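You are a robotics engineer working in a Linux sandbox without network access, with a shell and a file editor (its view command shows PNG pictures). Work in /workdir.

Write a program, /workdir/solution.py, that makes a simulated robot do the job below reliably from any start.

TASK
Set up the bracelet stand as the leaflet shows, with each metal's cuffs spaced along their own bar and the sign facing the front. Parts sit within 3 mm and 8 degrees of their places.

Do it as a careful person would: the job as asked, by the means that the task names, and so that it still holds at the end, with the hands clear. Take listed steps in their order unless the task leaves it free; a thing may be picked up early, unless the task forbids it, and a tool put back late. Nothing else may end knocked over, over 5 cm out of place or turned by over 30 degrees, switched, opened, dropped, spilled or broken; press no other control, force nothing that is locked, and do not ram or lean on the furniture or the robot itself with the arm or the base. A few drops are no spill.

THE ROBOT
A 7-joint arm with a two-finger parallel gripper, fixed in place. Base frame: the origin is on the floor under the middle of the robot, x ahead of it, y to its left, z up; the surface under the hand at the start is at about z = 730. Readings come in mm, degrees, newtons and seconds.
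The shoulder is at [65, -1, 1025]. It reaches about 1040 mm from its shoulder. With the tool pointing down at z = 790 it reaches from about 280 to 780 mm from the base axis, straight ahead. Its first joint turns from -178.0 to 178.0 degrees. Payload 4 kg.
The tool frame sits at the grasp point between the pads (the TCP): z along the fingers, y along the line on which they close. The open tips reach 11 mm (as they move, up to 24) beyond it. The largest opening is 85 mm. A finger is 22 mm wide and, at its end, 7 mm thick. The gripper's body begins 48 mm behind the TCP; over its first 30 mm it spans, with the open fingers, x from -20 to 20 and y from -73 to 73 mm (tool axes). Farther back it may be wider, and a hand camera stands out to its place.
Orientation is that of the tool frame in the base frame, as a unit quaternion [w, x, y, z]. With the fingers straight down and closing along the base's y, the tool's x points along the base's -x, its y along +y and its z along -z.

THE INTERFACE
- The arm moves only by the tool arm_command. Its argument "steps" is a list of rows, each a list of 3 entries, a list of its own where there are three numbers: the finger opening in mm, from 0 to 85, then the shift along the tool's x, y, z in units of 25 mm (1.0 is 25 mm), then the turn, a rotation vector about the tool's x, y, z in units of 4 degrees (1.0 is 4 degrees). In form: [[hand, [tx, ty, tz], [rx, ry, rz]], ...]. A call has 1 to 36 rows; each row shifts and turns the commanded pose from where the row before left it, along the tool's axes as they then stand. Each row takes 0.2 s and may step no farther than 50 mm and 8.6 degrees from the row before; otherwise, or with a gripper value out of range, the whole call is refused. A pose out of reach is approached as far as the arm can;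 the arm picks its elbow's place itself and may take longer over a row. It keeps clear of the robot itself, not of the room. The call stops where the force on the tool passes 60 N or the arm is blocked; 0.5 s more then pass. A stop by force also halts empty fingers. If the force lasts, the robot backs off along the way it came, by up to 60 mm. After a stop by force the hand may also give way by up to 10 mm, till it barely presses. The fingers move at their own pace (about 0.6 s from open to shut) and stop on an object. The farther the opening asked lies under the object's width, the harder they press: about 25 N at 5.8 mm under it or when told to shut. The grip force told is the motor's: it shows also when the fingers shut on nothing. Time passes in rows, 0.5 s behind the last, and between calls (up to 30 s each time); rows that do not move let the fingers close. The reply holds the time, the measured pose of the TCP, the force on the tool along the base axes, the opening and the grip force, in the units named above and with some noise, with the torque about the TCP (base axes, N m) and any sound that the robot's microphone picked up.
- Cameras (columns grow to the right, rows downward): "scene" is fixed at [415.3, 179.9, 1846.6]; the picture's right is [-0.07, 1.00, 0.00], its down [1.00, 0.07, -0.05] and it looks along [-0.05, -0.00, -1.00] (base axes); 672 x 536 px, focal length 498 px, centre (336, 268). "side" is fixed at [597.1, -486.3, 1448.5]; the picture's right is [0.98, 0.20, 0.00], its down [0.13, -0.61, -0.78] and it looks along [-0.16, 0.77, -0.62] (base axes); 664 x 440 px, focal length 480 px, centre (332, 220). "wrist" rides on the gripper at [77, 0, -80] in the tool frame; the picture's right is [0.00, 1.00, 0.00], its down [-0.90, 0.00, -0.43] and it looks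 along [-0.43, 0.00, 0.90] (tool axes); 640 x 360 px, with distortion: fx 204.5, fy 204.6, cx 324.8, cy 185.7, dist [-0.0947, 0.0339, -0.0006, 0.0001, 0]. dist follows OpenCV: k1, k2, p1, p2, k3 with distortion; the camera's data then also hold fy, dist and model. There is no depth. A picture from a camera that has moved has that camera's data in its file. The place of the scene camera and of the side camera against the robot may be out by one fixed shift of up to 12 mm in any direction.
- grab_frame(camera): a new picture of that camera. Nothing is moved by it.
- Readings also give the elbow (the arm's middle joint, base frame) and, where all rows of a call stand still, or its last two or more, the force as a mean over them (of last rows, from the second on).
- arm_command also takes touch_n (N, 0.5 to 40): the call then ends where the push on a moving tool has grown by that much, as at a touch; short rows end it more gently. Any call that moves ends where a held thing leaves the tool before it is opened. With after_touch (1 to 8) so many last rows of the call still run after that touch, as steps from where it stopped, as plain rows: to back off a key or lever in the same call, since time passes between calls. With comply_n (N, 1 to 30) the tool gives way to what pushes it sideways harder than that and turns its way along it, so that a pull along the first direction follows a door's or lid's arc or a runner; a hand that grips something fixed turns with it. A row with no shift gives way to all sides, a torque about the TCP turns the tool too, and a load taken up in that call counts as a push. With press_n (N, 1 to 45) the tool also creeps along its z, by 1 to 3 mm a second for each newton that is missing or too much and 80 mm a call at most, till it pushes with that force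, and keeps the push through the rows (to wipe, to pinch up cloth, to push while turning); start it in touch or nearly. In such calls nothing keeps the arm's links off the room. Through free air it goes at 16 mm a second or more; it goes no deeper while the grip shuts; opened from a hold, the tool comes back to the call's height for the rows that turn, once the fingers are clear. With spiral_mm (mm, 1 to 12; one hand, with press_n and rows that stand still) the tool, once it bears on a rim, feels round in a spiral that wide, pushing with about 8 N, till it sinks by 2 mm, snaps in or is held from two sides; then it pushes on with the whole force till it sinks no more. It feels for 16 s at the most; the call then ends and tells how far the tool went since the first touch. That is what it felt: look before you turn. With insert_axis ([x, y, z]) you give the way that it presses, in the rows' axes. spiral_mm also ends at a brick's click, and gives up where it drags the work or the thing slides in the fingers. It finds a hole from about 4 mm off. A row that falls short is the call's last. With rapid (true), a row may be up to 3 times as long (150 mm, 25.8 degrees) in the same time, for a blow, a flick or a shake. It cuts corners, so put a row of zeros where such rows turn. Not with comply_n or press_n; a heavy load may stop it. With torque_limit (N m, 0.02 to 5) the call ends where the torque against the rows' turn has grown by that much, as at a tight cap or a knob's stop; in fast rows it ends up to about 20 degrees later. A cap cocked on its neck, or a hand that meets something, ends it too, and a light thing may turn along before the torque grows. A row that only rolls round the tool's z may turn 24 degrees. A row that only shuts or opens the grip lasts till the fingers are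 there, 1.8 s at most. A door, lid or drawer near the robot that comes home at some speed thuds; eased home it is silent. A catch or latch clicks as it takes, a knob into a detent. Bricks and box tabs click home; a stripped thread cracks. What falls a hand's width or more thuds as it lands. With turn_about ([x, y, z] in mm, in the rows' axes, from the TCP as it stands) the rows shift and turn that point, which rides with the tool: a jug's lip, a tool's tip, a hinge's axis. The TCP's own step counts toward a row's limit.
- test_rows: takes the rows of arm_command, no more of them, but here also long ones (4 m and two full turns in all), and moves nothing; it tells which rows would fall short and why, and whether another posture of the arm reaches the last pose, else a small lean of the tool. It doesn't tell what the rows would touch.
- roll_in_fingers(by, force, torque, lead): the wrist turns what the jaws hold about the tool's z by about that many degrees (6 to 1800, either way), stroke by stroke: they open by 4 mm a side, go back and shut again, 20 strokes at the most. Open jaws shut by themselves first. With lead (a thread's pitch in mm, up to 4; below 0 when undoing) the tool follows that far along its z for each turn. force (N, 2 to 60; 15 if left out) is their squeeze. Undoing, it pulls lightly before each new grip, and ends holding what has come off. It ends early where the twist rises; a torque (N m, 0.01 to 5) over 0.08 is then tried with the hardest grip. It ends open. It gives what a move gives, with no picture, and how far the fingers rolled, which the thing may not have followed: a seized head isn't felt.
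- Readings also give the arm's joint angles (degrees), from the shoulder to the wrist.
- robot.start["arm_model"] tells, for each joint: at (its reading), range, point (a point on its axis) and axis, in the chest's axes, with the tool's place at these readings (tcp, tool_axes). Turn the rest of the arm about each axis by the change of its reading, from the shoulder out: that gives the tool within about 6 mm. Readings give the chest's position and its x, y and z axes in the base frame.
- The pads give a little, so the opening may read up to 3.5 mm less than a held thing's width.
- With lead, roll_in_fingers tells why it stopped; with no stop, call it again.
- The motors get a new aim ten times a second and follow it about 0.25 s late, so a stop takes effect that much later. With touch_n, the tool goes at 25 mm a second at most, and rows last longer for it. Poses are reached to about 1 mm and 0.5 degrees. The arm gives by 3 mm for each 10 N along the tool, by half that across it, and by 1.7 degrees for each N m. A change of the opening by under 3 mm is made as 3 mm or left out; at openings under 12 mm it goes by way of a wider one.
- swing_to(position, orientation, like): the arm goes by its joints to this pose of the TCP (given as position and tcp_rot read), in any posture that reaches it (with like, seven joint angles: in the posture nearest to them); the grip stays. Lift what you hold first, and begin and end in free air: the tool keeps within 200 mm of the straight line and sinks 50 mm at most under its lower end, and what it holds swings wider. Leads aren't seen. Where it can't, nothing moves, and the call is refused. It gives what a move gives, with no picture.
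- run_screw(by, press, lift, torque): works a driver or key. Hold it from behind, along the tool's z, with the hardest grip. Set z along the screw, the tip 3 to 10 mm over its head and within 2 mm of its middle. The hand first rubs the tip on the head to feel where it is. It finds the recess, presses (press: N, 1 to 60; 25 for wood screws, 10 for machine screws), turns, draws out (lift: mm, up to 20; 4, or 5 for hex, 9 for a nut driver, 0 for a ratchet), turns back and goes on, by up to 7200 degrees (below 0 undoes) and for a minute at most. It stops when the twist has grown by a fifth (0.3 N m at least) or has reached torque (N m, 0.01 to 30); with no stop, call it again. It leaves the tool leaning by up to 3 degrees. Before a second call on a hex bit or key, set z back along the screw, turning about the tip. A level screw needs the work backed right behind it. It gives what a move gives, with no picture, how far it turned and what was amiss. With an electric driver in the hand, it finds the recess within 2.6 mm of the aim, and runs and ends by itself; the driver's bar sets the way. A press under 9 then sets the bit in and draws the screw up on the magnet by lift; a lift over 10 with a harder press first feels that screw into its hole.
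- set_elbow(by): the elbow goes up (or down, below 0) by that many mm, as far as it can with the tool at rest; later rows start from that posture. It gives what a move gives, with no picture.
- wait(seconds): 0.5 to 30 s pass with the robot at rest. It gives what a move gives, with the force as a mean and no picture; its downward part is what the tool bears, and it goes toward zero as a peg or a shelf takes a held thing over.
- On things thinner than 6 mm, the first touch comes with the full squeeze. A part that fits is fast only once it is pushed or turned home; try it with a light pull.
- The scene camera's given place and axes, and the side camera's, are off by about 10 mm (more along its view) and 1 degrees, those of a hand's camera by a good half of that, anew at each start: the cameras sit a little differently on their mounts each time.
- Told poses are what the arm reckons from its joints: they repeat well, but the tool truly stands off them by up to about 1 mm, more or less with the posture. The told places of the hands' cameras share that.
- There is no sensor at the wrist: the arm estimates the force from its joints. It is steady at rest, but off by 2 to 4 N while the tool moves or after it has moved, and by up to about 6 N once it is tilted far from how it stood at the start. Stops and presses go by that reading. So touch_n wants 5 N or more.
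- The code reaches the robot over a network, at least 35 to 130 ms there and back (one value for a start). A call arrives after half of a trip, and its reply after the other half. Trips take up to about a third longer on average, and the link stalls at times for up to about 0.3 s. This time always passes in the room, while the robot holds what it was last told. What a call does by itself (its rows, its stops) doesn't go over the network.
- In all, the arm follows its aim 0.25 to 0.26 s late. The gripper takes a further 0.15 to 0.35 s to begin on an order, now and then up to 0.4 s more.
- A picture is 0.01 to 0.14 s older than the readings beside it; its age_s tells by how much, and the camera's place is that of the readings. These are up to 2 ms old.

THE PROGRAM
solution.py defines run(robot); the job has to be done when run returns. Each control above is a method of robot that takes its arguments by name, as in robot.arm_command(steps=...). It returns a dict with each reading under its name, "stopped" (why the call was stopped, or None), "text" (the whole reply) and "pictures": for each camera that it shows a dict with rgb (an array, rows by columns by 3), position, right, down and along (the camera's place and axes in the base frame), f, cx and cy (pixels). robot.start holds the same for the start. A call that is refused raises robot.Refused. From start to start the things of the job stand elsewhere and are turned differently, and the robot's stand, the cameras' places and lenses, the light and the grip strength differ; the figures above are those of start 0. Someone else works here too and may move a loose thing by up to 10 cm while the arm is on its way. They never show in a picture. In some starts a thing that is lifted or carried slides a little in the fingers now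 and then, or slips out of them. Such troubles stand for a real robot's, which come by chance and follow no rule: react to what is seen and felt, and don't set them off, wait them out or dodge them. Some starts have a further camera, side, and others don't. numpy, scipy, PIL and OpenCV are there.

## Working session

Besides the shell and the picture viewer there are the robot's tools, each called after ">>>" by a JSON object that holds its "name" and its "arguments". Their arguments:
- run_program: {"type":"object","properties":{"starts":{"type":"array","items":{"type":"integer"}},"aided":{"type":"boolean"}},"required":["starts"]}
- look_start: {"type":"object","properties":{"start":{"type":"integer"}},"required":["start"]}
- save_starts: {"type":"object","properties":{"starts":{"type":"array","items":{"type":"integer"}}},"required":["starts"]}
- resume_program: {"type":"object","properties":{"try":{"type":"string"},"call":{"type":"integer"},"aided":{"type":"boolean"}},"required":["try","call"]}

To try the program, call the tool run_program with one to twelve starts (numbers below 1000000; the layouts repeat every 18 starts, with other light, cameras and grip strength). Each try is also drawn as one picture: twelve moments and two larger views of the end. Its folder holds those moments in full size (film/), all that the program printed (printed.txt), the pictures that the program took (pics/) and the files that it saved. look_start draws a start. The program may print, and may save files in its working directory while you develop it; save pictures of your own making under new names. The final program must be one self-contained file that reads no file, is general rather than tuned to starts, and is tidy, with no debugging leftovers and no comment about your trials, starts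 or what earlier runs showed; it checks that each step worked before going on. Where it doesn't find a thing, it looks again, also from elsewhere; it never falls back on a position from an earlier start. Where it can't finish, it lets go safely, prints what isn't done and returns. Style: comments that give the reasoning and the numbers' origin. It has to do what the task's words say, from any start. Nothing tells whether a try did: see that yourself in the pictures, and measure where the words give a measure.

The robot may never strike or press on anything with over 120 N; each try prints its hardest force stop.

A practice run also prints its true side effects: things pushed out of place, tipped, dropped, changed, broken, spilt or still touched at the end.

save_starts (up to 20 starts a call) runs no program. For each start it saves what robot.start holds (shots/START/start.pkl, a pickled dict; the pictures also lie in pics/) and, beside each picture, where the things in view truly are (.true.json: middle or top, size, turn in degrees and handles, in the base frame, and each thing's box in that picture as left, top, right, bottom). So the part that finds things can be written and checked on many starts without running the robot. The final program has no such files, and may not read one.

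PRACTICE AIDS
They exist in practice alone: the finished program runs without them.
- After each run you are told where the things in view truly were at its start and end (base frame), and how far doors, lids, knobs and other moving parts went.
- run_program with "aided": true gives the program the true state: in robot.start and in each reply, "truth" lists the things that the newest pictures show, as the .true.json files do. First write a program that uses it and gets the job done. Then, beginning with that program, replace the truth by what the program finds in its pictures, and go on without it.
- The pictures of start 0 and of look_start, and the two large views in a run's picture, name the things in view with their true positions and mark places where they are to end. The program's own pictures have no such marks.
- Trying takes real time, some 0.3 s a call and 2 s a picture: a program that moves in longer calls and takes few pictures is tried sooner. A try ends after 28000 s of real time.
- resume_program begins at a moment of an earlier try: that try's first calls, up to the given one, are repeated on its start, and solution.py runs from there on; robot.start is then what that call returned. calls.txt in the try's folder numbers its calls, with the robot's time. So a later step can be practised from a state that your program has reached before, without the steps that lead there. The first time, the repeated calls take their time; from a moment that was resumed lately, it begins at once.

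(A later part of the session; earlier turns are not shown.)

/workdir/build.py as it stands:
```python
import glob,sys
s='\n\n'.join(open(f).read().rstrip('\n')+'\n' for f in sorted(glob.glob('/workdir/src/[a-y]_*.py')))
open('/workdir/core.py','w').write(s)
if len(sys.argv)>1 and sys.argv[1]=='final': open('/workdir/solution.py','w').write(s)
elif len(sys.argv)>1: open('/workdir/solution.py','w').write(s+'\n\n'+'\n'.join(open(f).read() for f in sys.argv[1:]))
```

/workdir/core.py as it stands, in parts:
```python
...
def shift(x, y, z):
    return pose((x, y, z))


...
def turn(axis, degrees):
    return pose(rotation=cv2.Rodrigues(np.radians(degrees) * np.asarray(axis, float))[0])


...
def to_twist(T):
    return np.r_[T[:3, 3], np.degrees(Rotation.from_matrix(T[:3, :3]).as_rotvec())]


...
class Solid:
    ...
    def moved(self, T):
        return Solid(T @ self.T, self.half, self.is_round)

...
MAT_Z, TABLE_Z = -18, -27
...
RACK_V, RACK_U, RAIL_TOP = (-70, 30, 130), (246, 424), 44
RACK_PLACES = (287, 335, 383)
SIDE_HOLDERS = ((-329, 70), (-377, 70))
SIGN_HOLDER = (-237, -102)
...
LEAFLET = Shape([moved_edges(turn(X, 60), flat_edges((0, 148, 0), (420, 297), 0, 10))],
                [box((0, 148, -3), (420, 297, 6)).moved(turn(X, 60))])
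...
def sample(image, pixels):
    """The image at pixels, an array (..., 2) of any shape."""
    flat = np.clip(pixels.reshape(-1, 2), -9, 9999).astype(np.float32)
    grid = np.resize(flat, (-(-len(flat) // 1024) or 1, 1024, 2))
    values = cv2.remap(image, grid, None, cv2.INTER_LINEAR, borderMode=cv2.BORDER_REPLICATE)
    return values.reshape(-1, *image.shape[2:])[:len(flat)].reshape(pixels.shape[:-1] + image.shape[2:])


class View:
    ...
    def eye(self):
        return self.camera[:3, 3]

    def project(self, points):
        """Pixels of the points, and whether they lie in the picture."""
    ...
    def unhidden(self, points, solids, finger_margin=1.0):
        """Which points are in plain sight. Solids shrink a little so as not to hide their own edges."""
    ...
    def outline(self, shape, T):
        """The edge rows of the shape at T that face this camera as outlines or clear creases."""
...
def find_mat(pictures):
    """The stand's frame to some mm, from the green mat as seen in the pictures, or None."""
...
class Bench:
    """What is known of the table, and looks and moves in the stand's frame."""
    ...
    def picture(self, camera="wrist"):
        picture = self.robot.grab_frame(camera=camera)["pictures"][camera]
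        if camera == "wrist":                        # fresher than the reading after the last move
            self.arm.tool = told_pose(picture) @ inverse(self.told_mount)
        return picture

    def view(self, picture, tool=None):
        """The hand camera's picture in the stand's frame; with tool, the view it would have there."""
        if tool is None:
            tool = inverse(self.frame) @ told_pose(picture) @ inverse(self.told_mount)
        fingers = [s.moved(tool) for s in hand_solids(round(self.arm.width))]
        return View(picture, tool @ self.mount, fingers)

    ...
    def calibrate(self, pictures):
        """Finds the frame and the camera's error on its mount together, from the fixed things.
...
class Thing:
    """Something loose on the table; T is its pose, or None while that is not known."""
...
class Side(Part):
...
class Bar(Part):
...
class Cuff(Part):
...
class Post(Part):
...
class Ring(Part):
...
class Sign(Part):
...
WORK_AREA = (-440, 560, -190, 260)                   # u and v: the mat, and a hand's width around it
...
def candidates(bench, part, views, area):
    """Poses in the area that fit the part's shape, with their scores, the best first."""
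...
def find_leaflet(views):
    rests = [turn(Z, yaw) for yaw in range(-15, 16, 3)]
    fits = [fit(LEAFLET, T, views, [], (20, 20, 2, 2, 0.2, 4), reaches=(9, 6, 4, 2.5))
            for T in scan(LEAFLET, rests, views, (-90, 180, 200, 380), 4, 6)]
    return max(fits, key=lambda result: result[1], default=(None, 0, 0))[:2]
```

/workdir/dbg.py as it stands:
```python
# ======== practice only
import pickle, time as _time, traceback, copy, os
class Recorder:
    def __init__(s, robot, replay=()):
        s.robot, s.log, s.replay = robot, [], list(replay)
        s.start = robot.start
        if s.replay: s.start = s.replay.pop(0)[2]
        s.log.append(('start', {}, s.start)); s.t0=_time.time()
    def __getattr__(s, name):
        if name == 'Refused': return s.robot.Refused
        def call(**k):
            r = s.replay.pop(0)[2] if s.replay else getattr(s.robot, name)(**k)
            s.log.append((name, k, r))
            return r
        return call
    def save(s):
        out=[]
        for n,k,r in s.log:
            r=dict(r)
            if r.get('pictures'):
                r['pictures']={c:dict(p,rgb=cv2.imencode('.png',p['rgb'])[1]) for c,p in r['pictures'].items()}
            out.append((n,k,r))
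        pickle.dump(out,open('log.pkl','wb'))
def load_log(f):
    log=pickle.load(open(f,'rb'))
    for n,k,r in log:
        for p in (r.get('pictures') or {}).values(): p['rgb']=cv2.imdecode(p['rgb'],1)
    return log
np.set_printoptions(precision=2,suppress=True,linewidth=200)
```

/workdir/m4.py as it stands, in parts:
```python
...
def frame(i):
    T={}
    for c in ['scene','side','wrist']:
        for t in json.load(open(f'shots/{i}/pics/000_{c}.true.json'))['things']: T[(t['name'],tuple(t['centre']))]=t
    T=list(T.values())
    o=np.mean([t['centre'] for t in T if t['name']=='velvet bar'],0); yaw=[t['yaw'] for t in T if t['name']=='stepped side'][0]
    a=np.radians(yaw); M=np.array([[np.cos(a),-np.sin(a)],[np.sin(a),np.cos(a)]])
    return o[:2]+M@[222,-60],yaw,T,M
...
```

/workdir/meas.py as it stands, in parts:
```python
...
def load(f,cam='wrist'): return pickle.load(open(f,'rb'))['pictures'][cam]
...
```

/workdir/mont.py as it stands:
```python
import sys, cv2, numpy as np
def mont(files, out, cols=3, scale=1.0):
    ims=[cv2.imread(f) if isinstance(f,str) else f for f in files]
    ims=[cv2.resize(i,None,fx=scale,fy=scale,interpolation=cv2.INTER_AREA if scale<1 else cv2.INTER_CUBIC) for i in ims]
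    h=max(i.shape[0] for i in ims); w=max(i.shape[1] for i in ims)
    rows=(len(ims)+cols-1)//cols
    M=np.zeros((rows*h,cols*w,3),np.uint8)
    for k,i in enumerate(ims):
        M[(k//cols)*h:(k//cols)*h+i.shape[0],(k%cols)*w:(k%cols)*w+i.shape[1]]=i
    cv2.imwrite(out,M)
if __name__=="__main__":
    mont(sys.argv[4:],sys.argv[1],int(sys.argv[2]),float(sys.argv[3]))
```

>>> {"name": "run_program", "arguments": {"starts": [2,13,14,15,16,17]}}

```text
start 2: the program ran to its end; ended at 36 s after 20 calls; force stops 0; side effects: none; picture: runs/010_start2/film.png
truly, at the start (base frame, mm): stepped side middle [182.0, 583.0, 811.0], turned -45.0 degrees; stepped side middle [216.0, 549.0, 811.0], turned -45.0 degrees; velvet bar middle [245.0, 506.0, 751.0], turned 45.0 degrees; velvet bar middle [284.0, 467.0, 751.0], turned 45.0 degrees; velvet bar middle [323.0, 428.0, 751.0], turned 45.0 degrees; copper cuff middle [657.0, 52.0, 776.0], turned -45.0 degrees; copper cuff middle [552.0, 15.0, 776.0], turned -45.0 degrees; copper cuff middle [762.0, 88.0, 776.0], turned -45.0 degrees; brass cuff middle [620.0, -53.0, 776.0], turned -45.0 degrees; brass cuff middle [623.0, 86.0, 776.0], turned -45.0 degrees; brass cuff middle [728.0, 122.0, 776.0], turned -45.0 degrees; aluminium cuff middle [694.0, 156.0, 776.0], turned -45.0 degrees; aluminium cuff middle [691.0, 18.0, 776.0], turned -45.0 degrees; aluminium cuff middle [586.0, -19.0, 776.0], turned -45.0 degrees; shop sign middle [159.0, 363.0, 760.0], turned -45.0 degrees; ring post middle [663.0, 230.0, 776.0], turned -20.0 degrees
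truly, at the end (base frame, mm): stepped side middle [182.0, 583.0, 811.0], turned -45.0 degrees; stepped side middle [216.0, 549.0, 811.0], turned -45.0 degrees; velvet bar middle [245.0, 506.0, 751.0], turned 45.0 degrees; velvet bar middle [284.0, 467.0, 751.0], turned 45.0 degrees; velvet bar middle [323.0, 428.0, 751.0], turned 45.0 degrees; copper cuff middle [657.0, 52.0, 776.0], turned -45.0 degrees; copper cuff middle [552.0, 15.0, 776.0], turned -45.0 degrees; copper cuff middle [762.0, 88.0, 776.0], turned -45.0 degrees; brass cuff middle [620.0, -53.0, 776.0], turned -45.0 degrees; brass cuff middle [623.0, 86.0, 776.0], turned -45.0 degrees; brass cuff middle [728.0, 122.0, 776.0], turned -45.0 degrees; aluminium cuff middle [694.0, 156.0, 776.0], turned -45.0 degrees; aluminium cuff middle [691.0, 18.0, 776.0], turned -45.0 degrees; aluminium cuff middle [586.0, -19.0, 776.0], turned -45.0 degrees; shop sign middle [159.0, 363.0, 760.0], turned -45.0 degrees; ring post middle [663.0, 230.0, 776.0], turned -20.0 degrees
frame [400. 276. 757.   0.   0. -45.] [25.5, 22.5, -14.2, 71.1, 5.5, 87.2, 5.4]
share 0.9612618881929946 [398.17 267.21 757.29   0.02   0.11 -44.98] [ 1.95  6.18 10.99  0.23  0.16  0.13] 8
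[('start', 0.0, 86.5), ('swing_to', 8.5, 1.0), ('arm_command', 11.1, -14.2), ('arm_command', 14.6, -16.1), ('arm_command', 18.0, -28.5), ('set_elbow', 19.7, -4.4), ('arm_command', 21.8, -2.5), ('arm_command', 25.9, -9.0), ('arm_command', 28.5, 29.7), ('set_elbow', 29.7, 21.7), ('arm_command', 31.8, 15.0), ('arm_command', 34.5, 25.5), ('set_elbow', 35.7, 16.5)]

start 13: the program ran to its end; ended at 34 s after 19 calls; force stops 0; side effects: none; picture: runs/010_start13/film.png
truly, at the start (base frame, mm): stepped side middle [491.0, 384.0, 811.0], turned -90.0 degrees; stepped side middle [491.0, 336.0, 811.0], turned -90.0 degrees; velvet bar middle [481.0, 284.0, 751.0], turned 0.0 degrees; velvet bar middle [481.0, 229.0, 751.0], turned 0.0 degrees; velvet bar middle [481.0, 174.0, 751.0], turned 0.0 degrees; copper cuff middle [451.0, -328.0, 776.0], turned -90.0 degrees; copper cuff middle [351.0, -280.0, 776.0], turned -90.0 degrees; copper cuff middle [551.0, -376.0, 776.0], turned -90.0 degrees; brass cuff middle [351.0, -376.0, 776.0], turned -90.0 degrees; brass cuff middle [451.0, -280.0, 776.0], turned -90.0 degrees; brass cuff middle [551.0, -328.0, 776.0], turned -90.0 degrees; aluminium cuff middle [551.0, -280.0, 776.0], turned -90.0 degrees; aluminium cuff middle [451.0, -376.0, 776.0], turned -90.0 degrees; aluminium cuff middle [351.0, -328.0, 776.0], turned -90.0 degrees; shop sign middle [319.0, 244.0, 760.0], turned -90.0 degrees; ring post middle [585.0, -73.0, 776.0], turned 81.0 degrees
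truly, at the end (base frame, mm): stepped side middle [491.0, 384.0, 811.0], turned -90.0 degrees; stepped side middle [491.0, 336.0, 811.0], turned -90.0 degrees; velvet bar middle [481.0, 284.0, 751.0], turned 0.0 degrees; velvet bar middle [481.0, 229.0, 751.0], turned 0.0 degrees; velvet bar middle [481.0, 174.0, 751.0], turned 0.0 degrees; copper cuff middle [451.0, -328.0, 776.0], turned -90.0 degrees; copper cuff middle [351.0, -280.0, 776.0], turned -90.0 degrees; copper cuff middle [551.0, -376.0, 776.0], turned -90.0 degrees; brass cuff middle [351.0, -376.0, 776.0], turned -90.0 degrees; brass cuff middle [451.0, -280.0, 776.0], turned -90.0 degrees; brass cuff middle [551.0, -328.0, 776.0], turned -90.0 degrees; aluminium cuff middle [551.0, -280.0, 776.0], turned -90.0 degrees; aluminium cuff middle [451.0, -376.0, 776.0], turned -90.0 degrees; aluminium cuff middle [351.0, -328.0, 776.0], turned -90.0 degrees; shop sign middle [319.0, 244.0, 760.0], turned -90.0 degrees; ring post middle [585.0, -73.0, 776.0], turned 81.0 degrees
frame [416.    4.  757.   -0.   -0.  -90.5] [-4.2, 11.1, -0.2, 86.1, 0.0, 82.5, 3.8]
share 0.9433347807207989 [420.81   7.58 757.64   0.14   0.01 -89.95] [  3.69  -2.78 -12.38  -0.35  -0.05   0.2 ] 8
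[('start', 0.0, 81.9), ('swing_to', 8.7, 0.6), ('arm_command', 9.9, -0.2), ('arm_command', 13.4, -7.1), ('arm_command', 17.0, -21.1), ('arm_command', 19.1, -23.5), ('arm_command', 23.2, -32.5), ('set_elbow', 24.6, -23.9), ('arm_command', 27.7, 30.6), ('set_elbow', 29.0, 19.8), ('arm_command', 31.1, 11.2), ('arm_command', 33.9, 24.1)]

start 14: the program ran to its end; ended at 37 s after 21 calls; force stops 0; side effects: none; picture: runs/010_start14/film.png
truly, at the start (base frame, mm): stepped side middle [111.0, 654.0, 811.0], turned -45.0 degrees; stepped side middle [145.0, 620.0, 811.0], turned -45.0 degrees; velvet bar middle [175.0, 576.0, 751.0], turned 45.0 degrees; velvet bar middle [214.0, 537.0, 751.0], turned 45.0 degrees; velvet bar middle [252.0, 499.0, 751.0], turned 45.0 degrees; copper cuff middle [586.0, 122.0, 776.0], turned -45.0 degrees; copper cuff middle [482.0, 86.0, 776.0], turned -45.0 degrees; copper cuff middle [691.0, 159.0, 776.0], turned -45.0 degrees; brass cuff middle [549.0, 18.0, 776.0], turned -45.0 degrees; brass cuff middle [552.0, 156.0, 776.0], turned -45.0 degrees; brass cuff middle [657.0, 193.0, 776.0], turned -45.0 degrees; aluminium cuff middle [623.0, 227.0, 776.0], turned -45.0 degrees; aluminium cuff middle [620.0, 88.0, 776.0], turned -45.0 degrees; aluminium cuff middle [515.0, 52.0, 776.0], turned -45.0 degrees; shop sign middle [88.0, 433.0, 760.0], turned -45.0 degrees; ring post middle [641.0, 345.0, 767.0], turned 140.0 degrees
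truly, at the end (base frame, mm): stepped side middle [111.0, 654.0, 811.0], turned -45.0 degrees; stepped side middle [145.0, 620.0, 811.0], turned -45.0 degrees; velvet bar middle [175.0, 576.0, 751.0], turned 45.0 degrees; velvet bar middle [214.0, 537.0, 751.0], turned 45.0 degrees; velvet bar middle [252.0, 499.0, 751.0], turned 45.0 degrees; copper cuff middle [586.0, 122.0, 776.0], turned -45.0 degrees; copper cuff middle [482.0, 86.0, 776.0], turned -45.0 degrees; copper cuff middle [691.0, 159.0, 776.0], turned -45.0 degrees; brass cuff middle [549.0, 18.0, 776.0], turned -45.0 degrees; brass cuff middle [552.0, 156.0, 776.0], turned -45.0 degrees; brass cuff middle [657.0, 193.0, 776.0], turned -45.0 degrees; aluminium cuff middle [623.0, 227.0, 776.0], turned -45.0 degrees; aluminium cuff middle [620.0, 88.0, 776.0], turned -45.0 degrees; aluminium cuff middle [515.0, 52.0, 776.0], turned -45.0 degrees; shop sign middle [88.0, 433.0, 760.0], turned -45.0 degrees; ring post middle [641.0, 345.0, 767.0], turned 140.0 degrees
frame [328.  344.  757.    0.    0.  -44.5] [38.2, 22.4, -13.0, 71.2, 5.2, 86.9, -7.1]
share 0.9642539964476021 [328.   337.92 757.53   0.04  -0.01 -45.03] [1.6  1.4  5.89 0.27 0.1  0.92] 8
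[('start', 0.0, -60.5), ('swing_to', 8.8, -2.9), ('arm_command', 11.1, -13.0), ('arm_command', 14.7, -14.4), ('arm_command', 18.2, -26.6), ('set_elbow', 19.4, -20.2), ('arm_command', 21.5, -22.2), ('arm_command', 25.4, -26.2), ('set_elbow', 27.0, -15.4), ('arm_command', 30.1, 33.8), ('set_elbow', 31.2, 28.3), ('arm_command', 33.4, 21.1), ('arm_command', 36.1, 32.2), ('set_elbow', 37.3, 22.0)]

start 15: the program ran to its end; ended at 32 s after 18 calls; force stops 0; side effects: none; picture: runs/010_start15/film.png
truly, at the start (base frame, mm): stepped side middle [441.0, 284.0, 811.0], turned -90.0 degrees; stepped side middle [441.0, 236.0, 811.0], turned -90.0 degrees; velvet bar middle [431.0, 184.0, 751.0], turned 0.0 degrees; velvet bar middle [431.0, 129.0, 751.0], turned 0.0 degrees; velvet bar middle [431.0, 74.0, 751.0], turned 0.0 degrees; copper cuff middle [401.0, -428.0, 776.0], turned -90.0 degrees; copper cuff middle [301.0, -380.0, 776.0], turned -90.0 degrees; copper cuff middle [501.0, -476.0, 776.0], turned -90.0 degrees; brass cuff middle [301.0, -476.0, 776.0], turned -90.0 degrees; brass cuff middle [401.0, -380.0, 776.0], turned -90.0 degrees; brass cuff middle [501.0, -428.0, 776.0], turned -90.0 degrees; aluminium cuff middle [501.0, -380.0, 776.0], turned -90.0 degrees; aluminium cuff middle [401.0, -476.0, 776.0], turned -90.0 degrees; aluminium cuff middle [301.0, -428.0, 776.0], turned -90.0 degrees; shop sign middle [269.0, 144.0, 760.0], turned -90.0 degrees; ring post middle [572.0, -155.0, 767.0], turned -123.0 degrees
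truly, at the end (base frame, mm): stepped side middle [441.0, 284.0, 811.0], turned -90.0 degrees; stepped side middle [441.0, 236.0, 811.0], turned -90.0 degrees; velvet bar middle [431.0, 184.0, 751.0], turned 0.0 degrees; velvet bar middle [431.0, 129.0, 751.0], turned 0.0 degrees; velvet bar middle [431.0, 74.0, 751.0], turned 0.0 degrees; copper cuff middle [401.0, -428.0, 776.0], turned -90.0 degrees; copper cuff middle [301.0, -380.0, 776.0], turned -90.0 degrees; copper cuff middle [501.0, -476.0, 776.0], turned -90.0 degrees; brass cuff middle [301.0, -476.0, 776.0], turned -90.0 degrees; brass cuff middle [401.0, -380.0, 776.0], turned -90.0 degrees; brass cuff middle [501.0, -428.0, 776.0], turned -90.0 degrees; aluminium cuff middle [501.0, -380.0, 776.0], turned -90.0 degrees; aluminium cuff middle [401.0, -476.0, 776.0], turned -90.0 degrees; aluminium cuff middle [301.0, -428.0, 776.0], turned -90.0 degrees; shop sign middle [269.0, 144.0, 760.0], turned -90.0 degrees; ring post middle [572.0, -155.0, 767.0], turned -123.0 degrees
frame [ 376.  -104.   757.    -0.    -0.   -90.5] [-12.5, 6.9, 7.0, 91.2, -0.9, 81.9, 19.3]
share 0.9606564748201439 [371.3  -92.96 756.56   0.05   0.04 -90.04] [-3.58  0.07 -0.64 -0.36 -0.33 -0.47] 8
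[('start', 0.0, 79.4), ('swing_to', 8.6, 1.7), ('arm_command', 10.3, 7.0), ('arm_command', 13.6, -5.3), ('arm_command', 17.2, -18.9), ('arm_command', 19.2, -20.3), ('arm_command', 23.6, -22.8), ('arm_command', 26.1, 22.6), ('arm_command', 28.1, 15.7), ('arm_command', 30.7, 32.6), ('set_elbow', 31.8, 25.5)]

start 16: the program ran to its end; ended at 34 s after 19 calls; force stops 0; side effects: none; picture: runs/010_start16/film.png
truly, at the start (base frame, mm): stepped side middle [491.0, 284.0, 811.0], turned -90.0 degrees; stepped side middle [491.0, 236.0, 811.0], turned -90.0 degrees; velvet bar middle [481.0, 184.0, 751.0], turned 0.0 degrees; velvet bar middle [481.0, 129.0, 751.0], turned 0.0 degrees; velvet bar middle [481.0, 74.0, 751.0], turned 0.0 degrees; copper cuff middle [451.0, -428.0, 776.0], turned -90.0 degrees; copper cuff middle [351.0, -380.0, 776.0], turned -90.0 degrees; copper cuff middle [551.0, -476.0, 776.0], turned -90.0 degrees; brass cuff middle [351.0, -476.0, 776.0], turned -90.0 degrees; brass cuff middle [451.0, -380.0, 776.0], turned -90.0 degrees; brass cuff middle [551.0, -428.0, 776.0], turned -90.0 degrees; aluminium cuff middle [551.0, -380.0, 776.0], turned -90.0 degrees; aluminium cuff middle [451.0, -476.0, 776.0], turned -90.0 degrees; aluminium cuff middle [351.0, -428.0, 776.0], turned -90.0 degrees; shop sign middle [319.0, 144.0, 760.0], turned -90.0 degrees; ring post middle [270.0, -212.0, 767.0], turned -133.0 degrees
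truly, at the end (base frame, mm): stepped side middle [491.0, 284.0, 811.0], turned -90.0 degrees; stepped side middle [491.0, 236.0, 811.0], turned -90.0 degrees; velvet bar middle [481.0, 184.0, 751.0], turned 0.0 degrees; velvet bar middle [481.0, 129.0, 751.0], turned 0.0 degrees; velvet bar middle [481.0, 74.0, 751.0], turned 0.0 degrees; copper cuff middle [451.0, -428.0, 776.0], turned -90.0 degrees; copper cuff middle [351.0, -380.0, 776.0], turned -90.0 degrees; copper cuff middle [551.0, -476.0, 776.0], turned -90.0 degrees; brass cuff middle [351.0, -476.0, 776.0], turned -90.0 degrees; brass cuff middle [451.0, -380.0, 776.0], turned -90.0 degrees; brass cuff middle [551.0, -428.0, 776.0], turned -90.0 degrees; aluminium cuff middle [551.0, -380.0, 776.0], turned -90.0 degrees; aluminium cuff middle [451.0, -476.0, 776.0], turned -90.0 degrees; aluminium cuff middle [351.0, -428.0, 776.0], turned -90.0 degrees; shop sign middle [319.0, 144.0, 760.0], turned -90.0 degrees; ring post middle [270.0, -212.0, 767.0], turned -133.0 degrees
frame [ 420. -100.  757.   -0.   -0.  -90.] [-30.3, 16.7, -17.0, 79.7, 4.8, 84.4, 13.0]
share 0.960692871419054 [420.91 -93.14 756.5    0.04  -0.   -90.02] [-4.18 -2.37 -6.49 -0.31  0.18  0.45] 8
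[('start', 0.0, 0.1), ('swing_to', 7.9, 0.5), ('arm_command', 10.5, -17.0), ('arm_command', 14.0, -22.7), ('arm_command', 17.5, -35.5), ('set_elbow', 18.9, -17.7), ('arm_command', 21.0, -18.4), ('arm_command', 25.1, -22.4), ('arm_command', 27.8, 20.4), ('arm_command', 30.0, 13.7), ('arm_command', 32.7, 28.8), ('set_elbow', 33.9, 18.1)]

start 17: the program ran to its end; ended at 35 s after 19 calls; force stops 0; side effects: none; picture: runs/010_start17/film.png
truly, at the start (base frame, mm): stepped side middle [491.0, 284.0, 811.0], turned -90.0 degrees; stepped side middle [491.0, 236.0, 811.0], turned -90.0 degrees; velvet bar middle [481.0, 184.0, 751.0], turned 0.0 degrees; velvet bar middle [481.0, 129.0, 751.0], turned 0.0 degrees; velvet bar middle [481.0, 74.0, 751.0], turned 0.0 degrees; copper cuff middle [451.0, -428.0, 776.0], turned -90.0 degrees; copper cuff middle [351.0, -380.0, 776.0], turned -90.0 degrees; copper cuff middle [551.0, -476.0, 776.0], turned -90.0 degrees; brass cuff middle [351.0, -476.0, 776.0], turned -90.0 degrees; brass cuff middle [451.0, -380.0, 776.0], turned -90.0 degrees; brass cuff middle [551.0, -428.0, 776.0], turned -90.0 degrees; aluminium cuff middle [551.0, -380.0, 776.0], turned -90.0 degrees; aluminium cuff middle [451.0, -476.0, 776.0], turned -90.0 degrees; aluminium cuff middle [351.0, -428.0, 776.0], turned -90.0 degrees; shop sign middle [319.0, 144.0, 760.0], turned -90.0 degrees; ring post middle [563.0, -249.0, 776.0], turned -131.0 degrees
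truly, at the end (base frame, mm): stepped side middle [491.0, 284.0, 811.0], turned -90.0 degrees; stepped side middle [491.0, 236.0, 811.0], turned -90.0 degrees; velvet bar middle [481.0, 184.0, 751.0], turned 0.0 degrees; velvet bar middle [481.0, 129.0, 751.0], turned 0.0 degrees; velvet bar middle [481.0, 74.0, 751.0], turned 0.0 degrees; copper cuff middle [451.0, -428.0, 776.0], turned -90.0 degrees; copper cuff middle [351.0, -380.0, 776.0], turned -90.0 degrees; copper cuff middle [551.0, -476.0, 776.0], turned -90.0 degrees; brass cuff middle [351.0, -476.0, 776.0], turned -90.0 degrees; brass cuff middle [451.0, -380.0, 776.0], turned -90.0 degrees; brass cuff middle [551.0, -428.0, 776.0], turned -90.0 degrees; aluminium cuff middle [551.0, -380.0, 776.0], turned -90.0 degrees; aluminium cuff middle [451.0, -476.0, 776.0], turned -90.0 degrees; aluminium cuff middle [351.0, -428.0, 776.0], turned -90.0 degrees; shop sign middle [319.0, 144.0, 760.0], turned -90.0 degrees; ring post middle [563.0, -249.0, 776.0], turned -131.0 degrees
frame [432. -88. 757.  -0.  -0. -90.] [-5.2, 13.2, 15.1, 83.7, -3.5, 83.4, 20.4]
share 0.9594594594594594 [420.83 -92.97 756.62  -0.01  -0.01 -89.99] [ 7.27  5.42  7.69 -0.03 -0.27  0.56] 8
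[('start', 0.0, -33.7), ('swing_to', 8.8, -2.5), ('arm_command', 11.4, 15.1), ('arm_command', 14.9, 7.8), ('arm_command', 18.5, -7.2), ('arm_command', 20.7, -5.4), ('arm_command', 25.1, -12.5), ('arm_command', 27.6, 30.2), ('set_elbow', 28.9, 22.7), ('arm_command', 31.1, 15.8), ('arm_command', 33.9, 29.3), ('set_elbow', 35.1, 18.2)]
```

```bash
cd /workdir && cat > off.py <<'E'
from core import *
exec(open('/workdir/dbg.py').read())
from mont import mont
import glob,time,sys
def kit():
    sides=[Side('s',shift(*p,-4.5)) for p in SIDE_HOLDERS]
    bars=[Bar('b',shift(u,60,-6)@turn(Z,90)) for u in (-167,-222,-277)]
    cuffs=[Cuff('c',shift(u,v,17)) for v in RACK_V for u in RACK_PLACES]
    return sides+bars+cuffs+[Sign('sign',shift(*SIGN_HOLDER,-18)),Thing('leaflet',LEAFLET,shift(50,230,TABLE_Z))]
def surveyed(i):
    f=sorted(glob.glob(f'/workdir/runs/0[01][90]_start{i}/log.pkl'))[-1]
    log=load_log(f)
    class R: start=log[0][2]
    b=Bench(R); b.things=kit(); pics=[r['pictures']['wrist'] for n,k,r in log if n=='grab_frame']
    b.frame=find_mat(pics[:1]); b.calibrate(pics)
    return b,pics
def overlay(view,items,solids=(),sc=2,crop=None):
    im=cv2.resize(view.picture['rgb'][...,::-1],None,fx=sc,fy=sc,interpolation=cv2.INTER_CUBIC); allp=[]
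    for shape,T in items:
        rows=view.outline(shape,T); rows=rows[view.unhidden(rows[:,:3],list(solids)+[s.moved(T) for s in shape.solids])]
        for x,y in (view.project(rows[:,:3])[0]+0.5)*sc-0.5:
            im[int(round(y)),int(round(x))]=(255,0,255)
    if crop is not None:
        c=((view.project(np.array(crop[0],float)[None])[0][0]+0.5)*sc).astype(int); h=crop[1]*sc
        im=cv2.getRectSubPix(im,(2*h,2*h),(float(c[0]),float(c[1])))
    return im
E
cat > t3.py <<'E'
from off import *
from m4 import frame
res={}
for i in map(int,sys.argv[1:]):
    b,pics=surveyed(i); views=[b.view(p) for p in pics]; t=time.time()
    o,yaw,T,M=frame(i); p=[x for x in T if x['name']=='ring post'][0]
    L,s=find_leaflet(views); print(i,'leaflet',to_twist(L).round(0),round(s,2),round(time.time()-t,1)); t=time.time()
    b.things[-1].T=L
    post=Post('p'); b.things.append(post)
    c=candidates(b,post,views,WORK_AREA); print('  post true',(M.T@(p['centre'][:2]-o)).round(),[(T[:2,3].round().tolist(),round(float(s),2)) for T,s in c[:3]],round(time.time()-t,1)); t=time.time()
    post.T=c[0][0]
    ring=Ring('r'); c=candidates(b,ring,views,WORK_AREA); print('  rings',[(T[:2,3].round().tolist(),round(float(s),2)) for T,s in c[:5]],round(time.time()-t,1))
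    pickle.dump((L,post.T,c),open(f'v/s{i}.pkl','wb'))
E
export OMP_NUM_THREADS=1; python3 build.py; (python3 t3.py 0 1 2 3 4 5 6 7 8 > v/o1.txt 2>&1 &  python3 t3.py 9 10 11 12 13 14 15 16 17 > v/o2.txt 2>&1; wait); cat v/o1.txt v/o2.txt
```

```text
0 leaflet [ 46. 298. -22.  -0.  -0.   4.] 0.99 0.9
  post true [236. 167.] [([236.0, 168.0], 0.69), ([68.0, 176.0], 0.29), ([-413.0, 169.0], 0.2)] 1.9
  rings [([66.0, 179.0], 0.68), ([128.0, -155.0], 0.66), ([-283.0, -46.0], 0.5), ([156.0, -43.0], 0.42), ([-222.0, 163.0], 0.37)] 1.7
1 leaflet [ 35. 246. -22.   0.  -0.   5.] 0.93 0.9
  post true [  18. -151.] [([17.0, -151.0], 0.66), ([389.0, -73.0], 0.42), ([290.0, -89.0], 0.31)] 1.9
  rings [([15.0, -153.0], 0.75), ([235.0, -91.0], 0.63), ([273.0, 211.0], 0.59), ([-281.0, -45.0], 0.51), ([-166.0, 162.0], 0.48)] 1.8
2 leaflet [ 44. 268. -21.   1.  -0.  -4.] 1.0 0.9
  post true [214. 160.] [([213.0, 160.0], 0.83), ([159.0, -39.0], 0.41), ([332.0, 21.0], 0.36)] 2.1
  rings [([314.0, 91.0], 0.64), ([-8.0, 156.0], 0.56), ([-166.0, 162.0], 0.4), ([107.0, 149.0], 0.29), ([160.0, -39.0], 0.27)] 1.8
3 leaflet [ 43. 280. -21.  -0.  -0.   3.] 0.99 1.0
  post true [ 12. 162.] [([12.0, 162.0], 0.79), ([302.0, -182.0], 0.4), ([125.0, 172.0], 0.35)] 1.9
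  rings [([128.0, 176.0], 0.71), ([-282.0, -45.0], 0.63), ([-227.0, -47.0], 0.6), ([-167.0, 163.0], 0.58), ([-34.0, 131.0], 0.54)] 1.8
4 leaflet [ 12. 280. -21.   0.  -0.  -3.] 1.0 0.9
  post true [ 177. -152.] [([177.0, -153.0], 0.74), ([159.0, -40.0], 0.36), ([334.0, 112.0], 0.32)] 2.1
  rings [([153.0, 220.0], 0.72), ([416.0, -35.0], 0.69), ([-282.0, 162.0], 0.54), ([-166.0, 162.0], 0.47), ([159.0, -44.0], 0.45)] 2.0
5 leaflet [ 33. 295. -21.   0.  -0.  14.] 1.0 1.0
  post true [-16. 169.] [([-16.0, 169.0], 0.84), ([159.0, -39.0], 0.31), ([196.0, 137.0], 0.24)] 2.1
  rings [([271.0, -163.0], 0.7), ([195.0, 136.0], 0.64), ([-282.0, 163.0], 0.56), ([-166.0, 162.0], 0.43), ([-282.0, -46.0], 0.42)] 1.9
6 leaflet [  9. 238. -21.   0.  -0.  -0.] 0.99 1.0
  post true [236. 161.] [([236.0, 161.0], 0.88), ([160.0, -40.0], 0.4), ([77.0, 128.0], 0.27)] 2.0
  rings [([78.0, 129.0], 0.79), ([431.0, 169.0], 0.7), ([-283.0, 163.0], 0.61), ([247.0, 29.0], 0.48), ([158.0, -43.0], 0.45)] 1.8
7 leaflet [ 49. 290. -21.  -1.  -0.   1.] 1.0 0.9
  post true [-135.  222.] [([-134.0, 222.0], 0.77), ([160.0, -40.0], 0.42), ([385.0, -86.0], 0.33)] 2.2
  rings [([434.0, 67.0], 0.72), ([-131.0, 223.0], 0.57), ([203.0, 127.0], 0.57), ([-281.0, 162.0], 0.47), ([319.0, 254.0], 0.27)] 2.0
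8 leaflet [ -1. 295. -21.   0.  -0.   1.] 1.0 0.9
  post true [251. -23.] [([251.0, -23.0], 0.87), ([288.0, -91.0], 0.31), ([159.0, -39.0], 0.3)] 2.4
  rings [([-167.0, 162.0], 0.52), ([-282.0, -46.0], 0.51), ([-30.0, 128.0], 0.5), ([-283.0, 163.0], 0.5), ([421.0, 30.0], 0.43)] 1.9
9 leaflet [ -7. 284. -21.  -0.  -0.   2.] 1.0 0.9
  post true [-129.  235.] [([159.0, -39.0], 0.48), ([-133.0, 238.0], 0.45), ([-357.0, 178.0], 0.33)] 1.8
  rings [([-283.0, 164.0], 0.76), ([259.0, 211.0], 0.66), ([522.0, 93.0], 0.58), ([248.0, 30.0], 0.52), ([-223.0, 163.0], 0.46)] 1.8
10 leaflet [ 15. 281. -21.   0.   0.   8.] 0.99 0.9
  post true [198. 209.] [([198.0, 208.0], 0.78), ([160.0, -40.0], 0.34), ([278.0, -90.0], 0.29)] 1.9
  rings [([-144.0, 212.0], 0.77), ([315.0, 102.0], 0.62), ([-163.0, -49.0], 0.44), ([-167.0, 163.0], 0.41), ([-233.0, 163.0], 0.39)] 1.8
11 leaflet [ 26. 263. -22.   0.  -0.   1.] 1.0 0.9
  post true [-196.  218.] [([-195.0, 219.0], 0.72), ([289.0, -89.0], 0.41), ([160.0, -40.0], 0.37)] 2.1
  rings [([-58.0, 167.0], 0.56), ([-282.0, -46.0], 0.51), ([-167.0, 162.0], 0.49), ([-223.0, 163.0], 0.47), ([-283.0, 163.0], 0.45)] 1.8
12 leaflet [  1. 265. -21.  -0.   0.  -8.] 0.98 1.0
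  post true [-53. 175.] [([-53.0, 175.0], 0.76), ([-361.0, 167.0], 0.47), ([160.0, -40.0], 0.37)] 2.1
  rings [([234.0, 200.0], 0.51), ([-282.0, -47.0], 0.49), ([156.0, -44.0], 0.45), ([-225.0, 164.0], 0.34), ([425.0, 29.0], 0.32)] 2.1
13 leaflet [ 36. 292. -22.   0.   0.  -0.] 0.96 1.0
  post true [ 80. 164.] [([80.0, 164.0], 0.8), ([288.0, -89.0], 0.34), ([334.0, 113.0], 0.33)] 2.2
  rings [([41.0, 242.0], 0.66), ([-94.0, 182.0], 0.6), ([-283.0, 162.0], 0.59), ([80.0, 163.0], 0.55), ([247.0, 29.0], 0.55)] 2.1
14 leaflet [ 37. 292. -21.   0.  -0.   2.] 0.99 1.0
  post true [216. 226.] [([216.0, 226.0], 0.77), ([385.0, 35.0], 0.42), ([160.0, -39.0], 0.4)] 2.3
  rings [([-283.0, 163.0], 0.62), ([-82.0, 162.0], 0.61), ([298.0, -160.0], 0.55), ([248.0, 130.0], 0.48), ([161.0, -36.0], 0.3)] 2.1
15 leaflet [ 22. 277. -21.   0.  -0.   5.] 0.99 1.0
  post true [ 62. 201.] [([62.0, 201.0], 0.77), ([290.0, -90.0], 0.36), ([160.0, -40.0], 0.34)] 2.2
  rings [([-227.0, 164.0], 0.6), ([177.0, 224.0], 0.6), ([-58.0, 145.0], 0.51), ([160.0, -43.0], 0.42), ([-280.0, 163.0], 0.4)] 2.1
16 leaflet [ 25. 285. -21.   0.   0.   8.] 1.0 1.0
  post true [ 119. -151.] [([119.0, -151.0], 0.76), ([97.0, -140.0], 0.46), ([159.0, -39.0], 0.39)] 2.0
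  rings [([123.0, -153.0], 0.8), ([219.0, 220.0], 0.69), ([-129.0, 189.0], 0.63), ([-278.0, 164.0], 0.44), ([-166.0, 163.0], 0.43)] 1.8
17 leaflet [ 24. 269. -22.  -4.  -0.   6.] 0.83 1.0
  post true [156. 142.] [([156.0, 142.0], 0.79), ([160.0, -40.0], 0.43), ([336.0, 109.0], 0.34)] 2.2
  rings [([-92.0, 178.0], 0.62), ([52.0, -151.0], 0.55), ([-283.0, 163.0], 0.5), ([-167.0, 162.0], 0.45), ([162.0, -43.0], 0.42)] 2.0
```

```bash
cd /workdir && cat > t4.py <<'E'
from off import *
out=[]
for i in (0,3,8,9,11,12):
    b,pics=surveyed(i); views=[b.view(p) for p in pics]
    L,P,c=pickle.load(open(f'v/s{i}.pkl','rb'))
    v=views[0]
    U,V=np.meshgrid(np.arange(-250,580,0.9),np.arange(290,-200,-0.9)); pts=np.dstack([U,V,np.full_like(U,-18.)])
    best=np.full(U.shape,1e9); im=np.zeros((*U.shape,3),np.uint8)
    for v in views:
        px,ins=v.project(pts); d=np.linalg.norm(pts-v.eye,axis=2); d=d*d/(v.eye[2]+18)
        sm=pts[::8,::8]; ok=v.unhidden(sm.reshape(-1,3),[],6).reshape(sm.shape[:2]); ok=cv2.resize(ok.astype(np.uint8),U.shape[::-1],interpolation=cv2.INTER_NEAREST)>0
        m=ins&ok&(d<best); best[m]=d[m]; im[m]=sample(v.picture['rgb'],px)[m]
    im=im[...,::-1].copy()
    for k,(T,s) in enumerate(c[:6]):
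        p=(int((T[0,3]+250)/0.9),int((290-T[1,3])/0.9)); cv2.circle(im,p,20,(0,0,255),1); cv2.putText(im,f'{s:.2f}',(p[0]+20,p[1]),0,0.5,(0,0,255),1)
    cv2.putText(im,str(i),(5,25),0,1,(0,0,255),2); out.append(im)
mont(out,'v/a.png',2,1)
E
python3 t4.py
```

```text
(no output)
```

View /workdir/v/a.png

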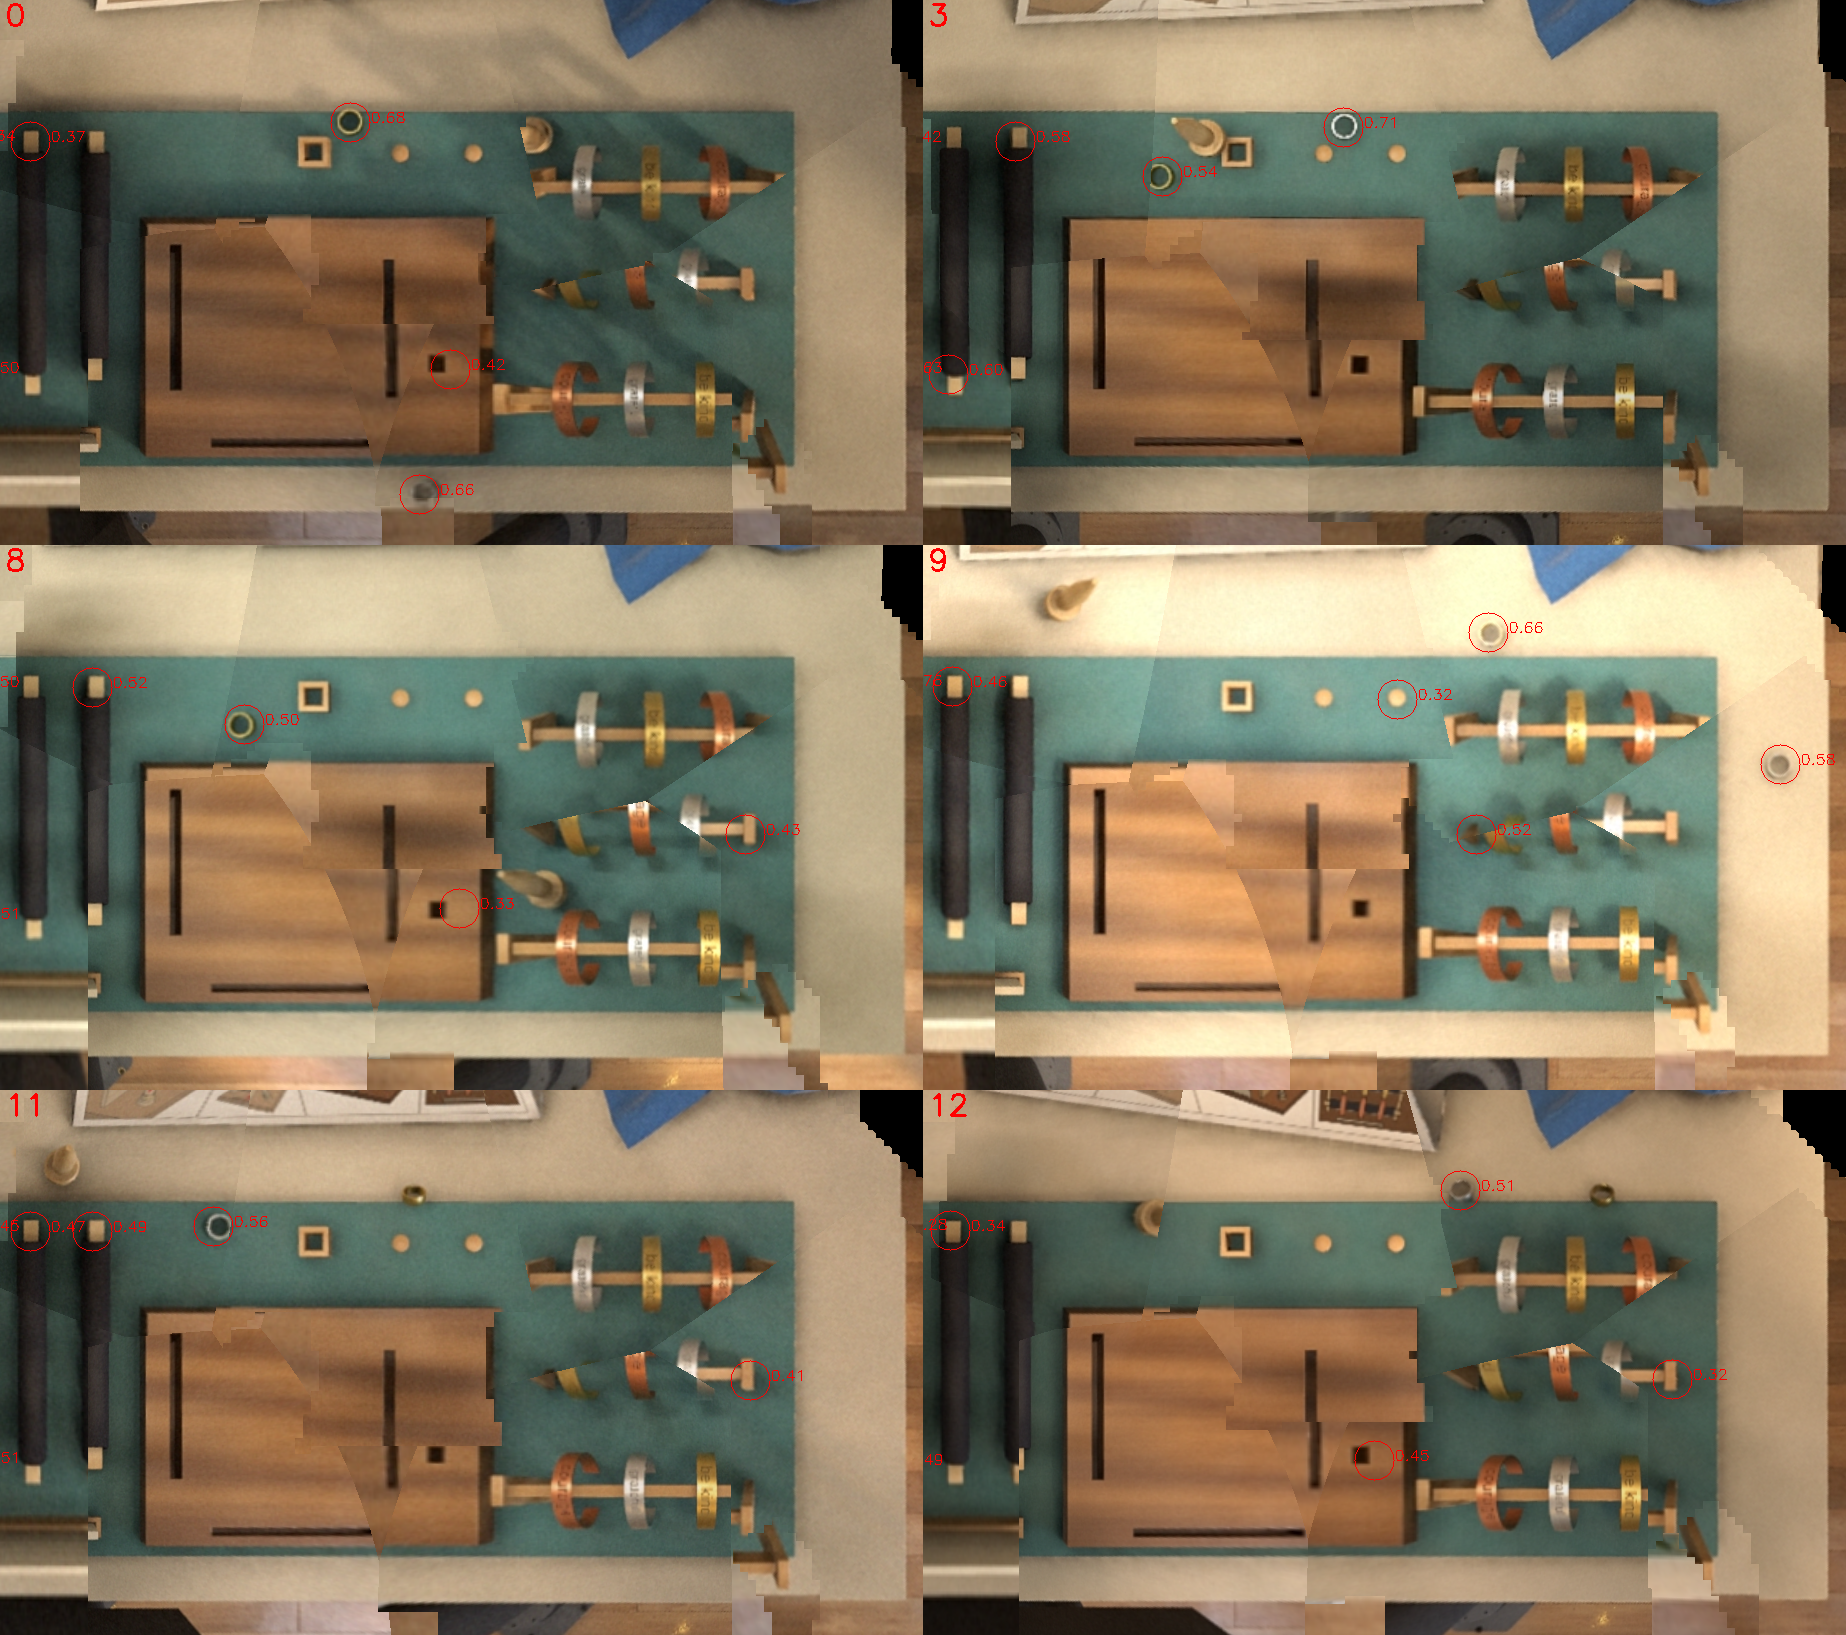

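```bash
cd /workdir && cat > t4.py <<'E'
from off import *
out=[]
for i,p in ((11,(123,196,-20)),(12,(361,196,-20)),(12,(234,200,-20)),(0,(128,-155,-23)),(8,(-30,128,-14)),(9,(259,211,-23))):
    b,pics=surveyed(i); views=[b.view(p) for p in pics]
    vs=[v for v in sorted(views,key=lambda v:np.linalg.norm(v.eye-p)) if v.unhidden(np.array([p],float),[])[0]][:4]
    out+=[overlay(v,[],sc=7,crop=(p,20)) for v in vs]+[np.zeros((280,280,3),np.uint8)]*(4-len(vs))
mont(out,'v/a.png',8,0.85)
b,pics=surveyed(8)
mont([p['rgb'][...,::-1] for p in pics[4:]],'v/b.png',2,1.3)
E
python3 t4.py
```

```text
(no output)
```

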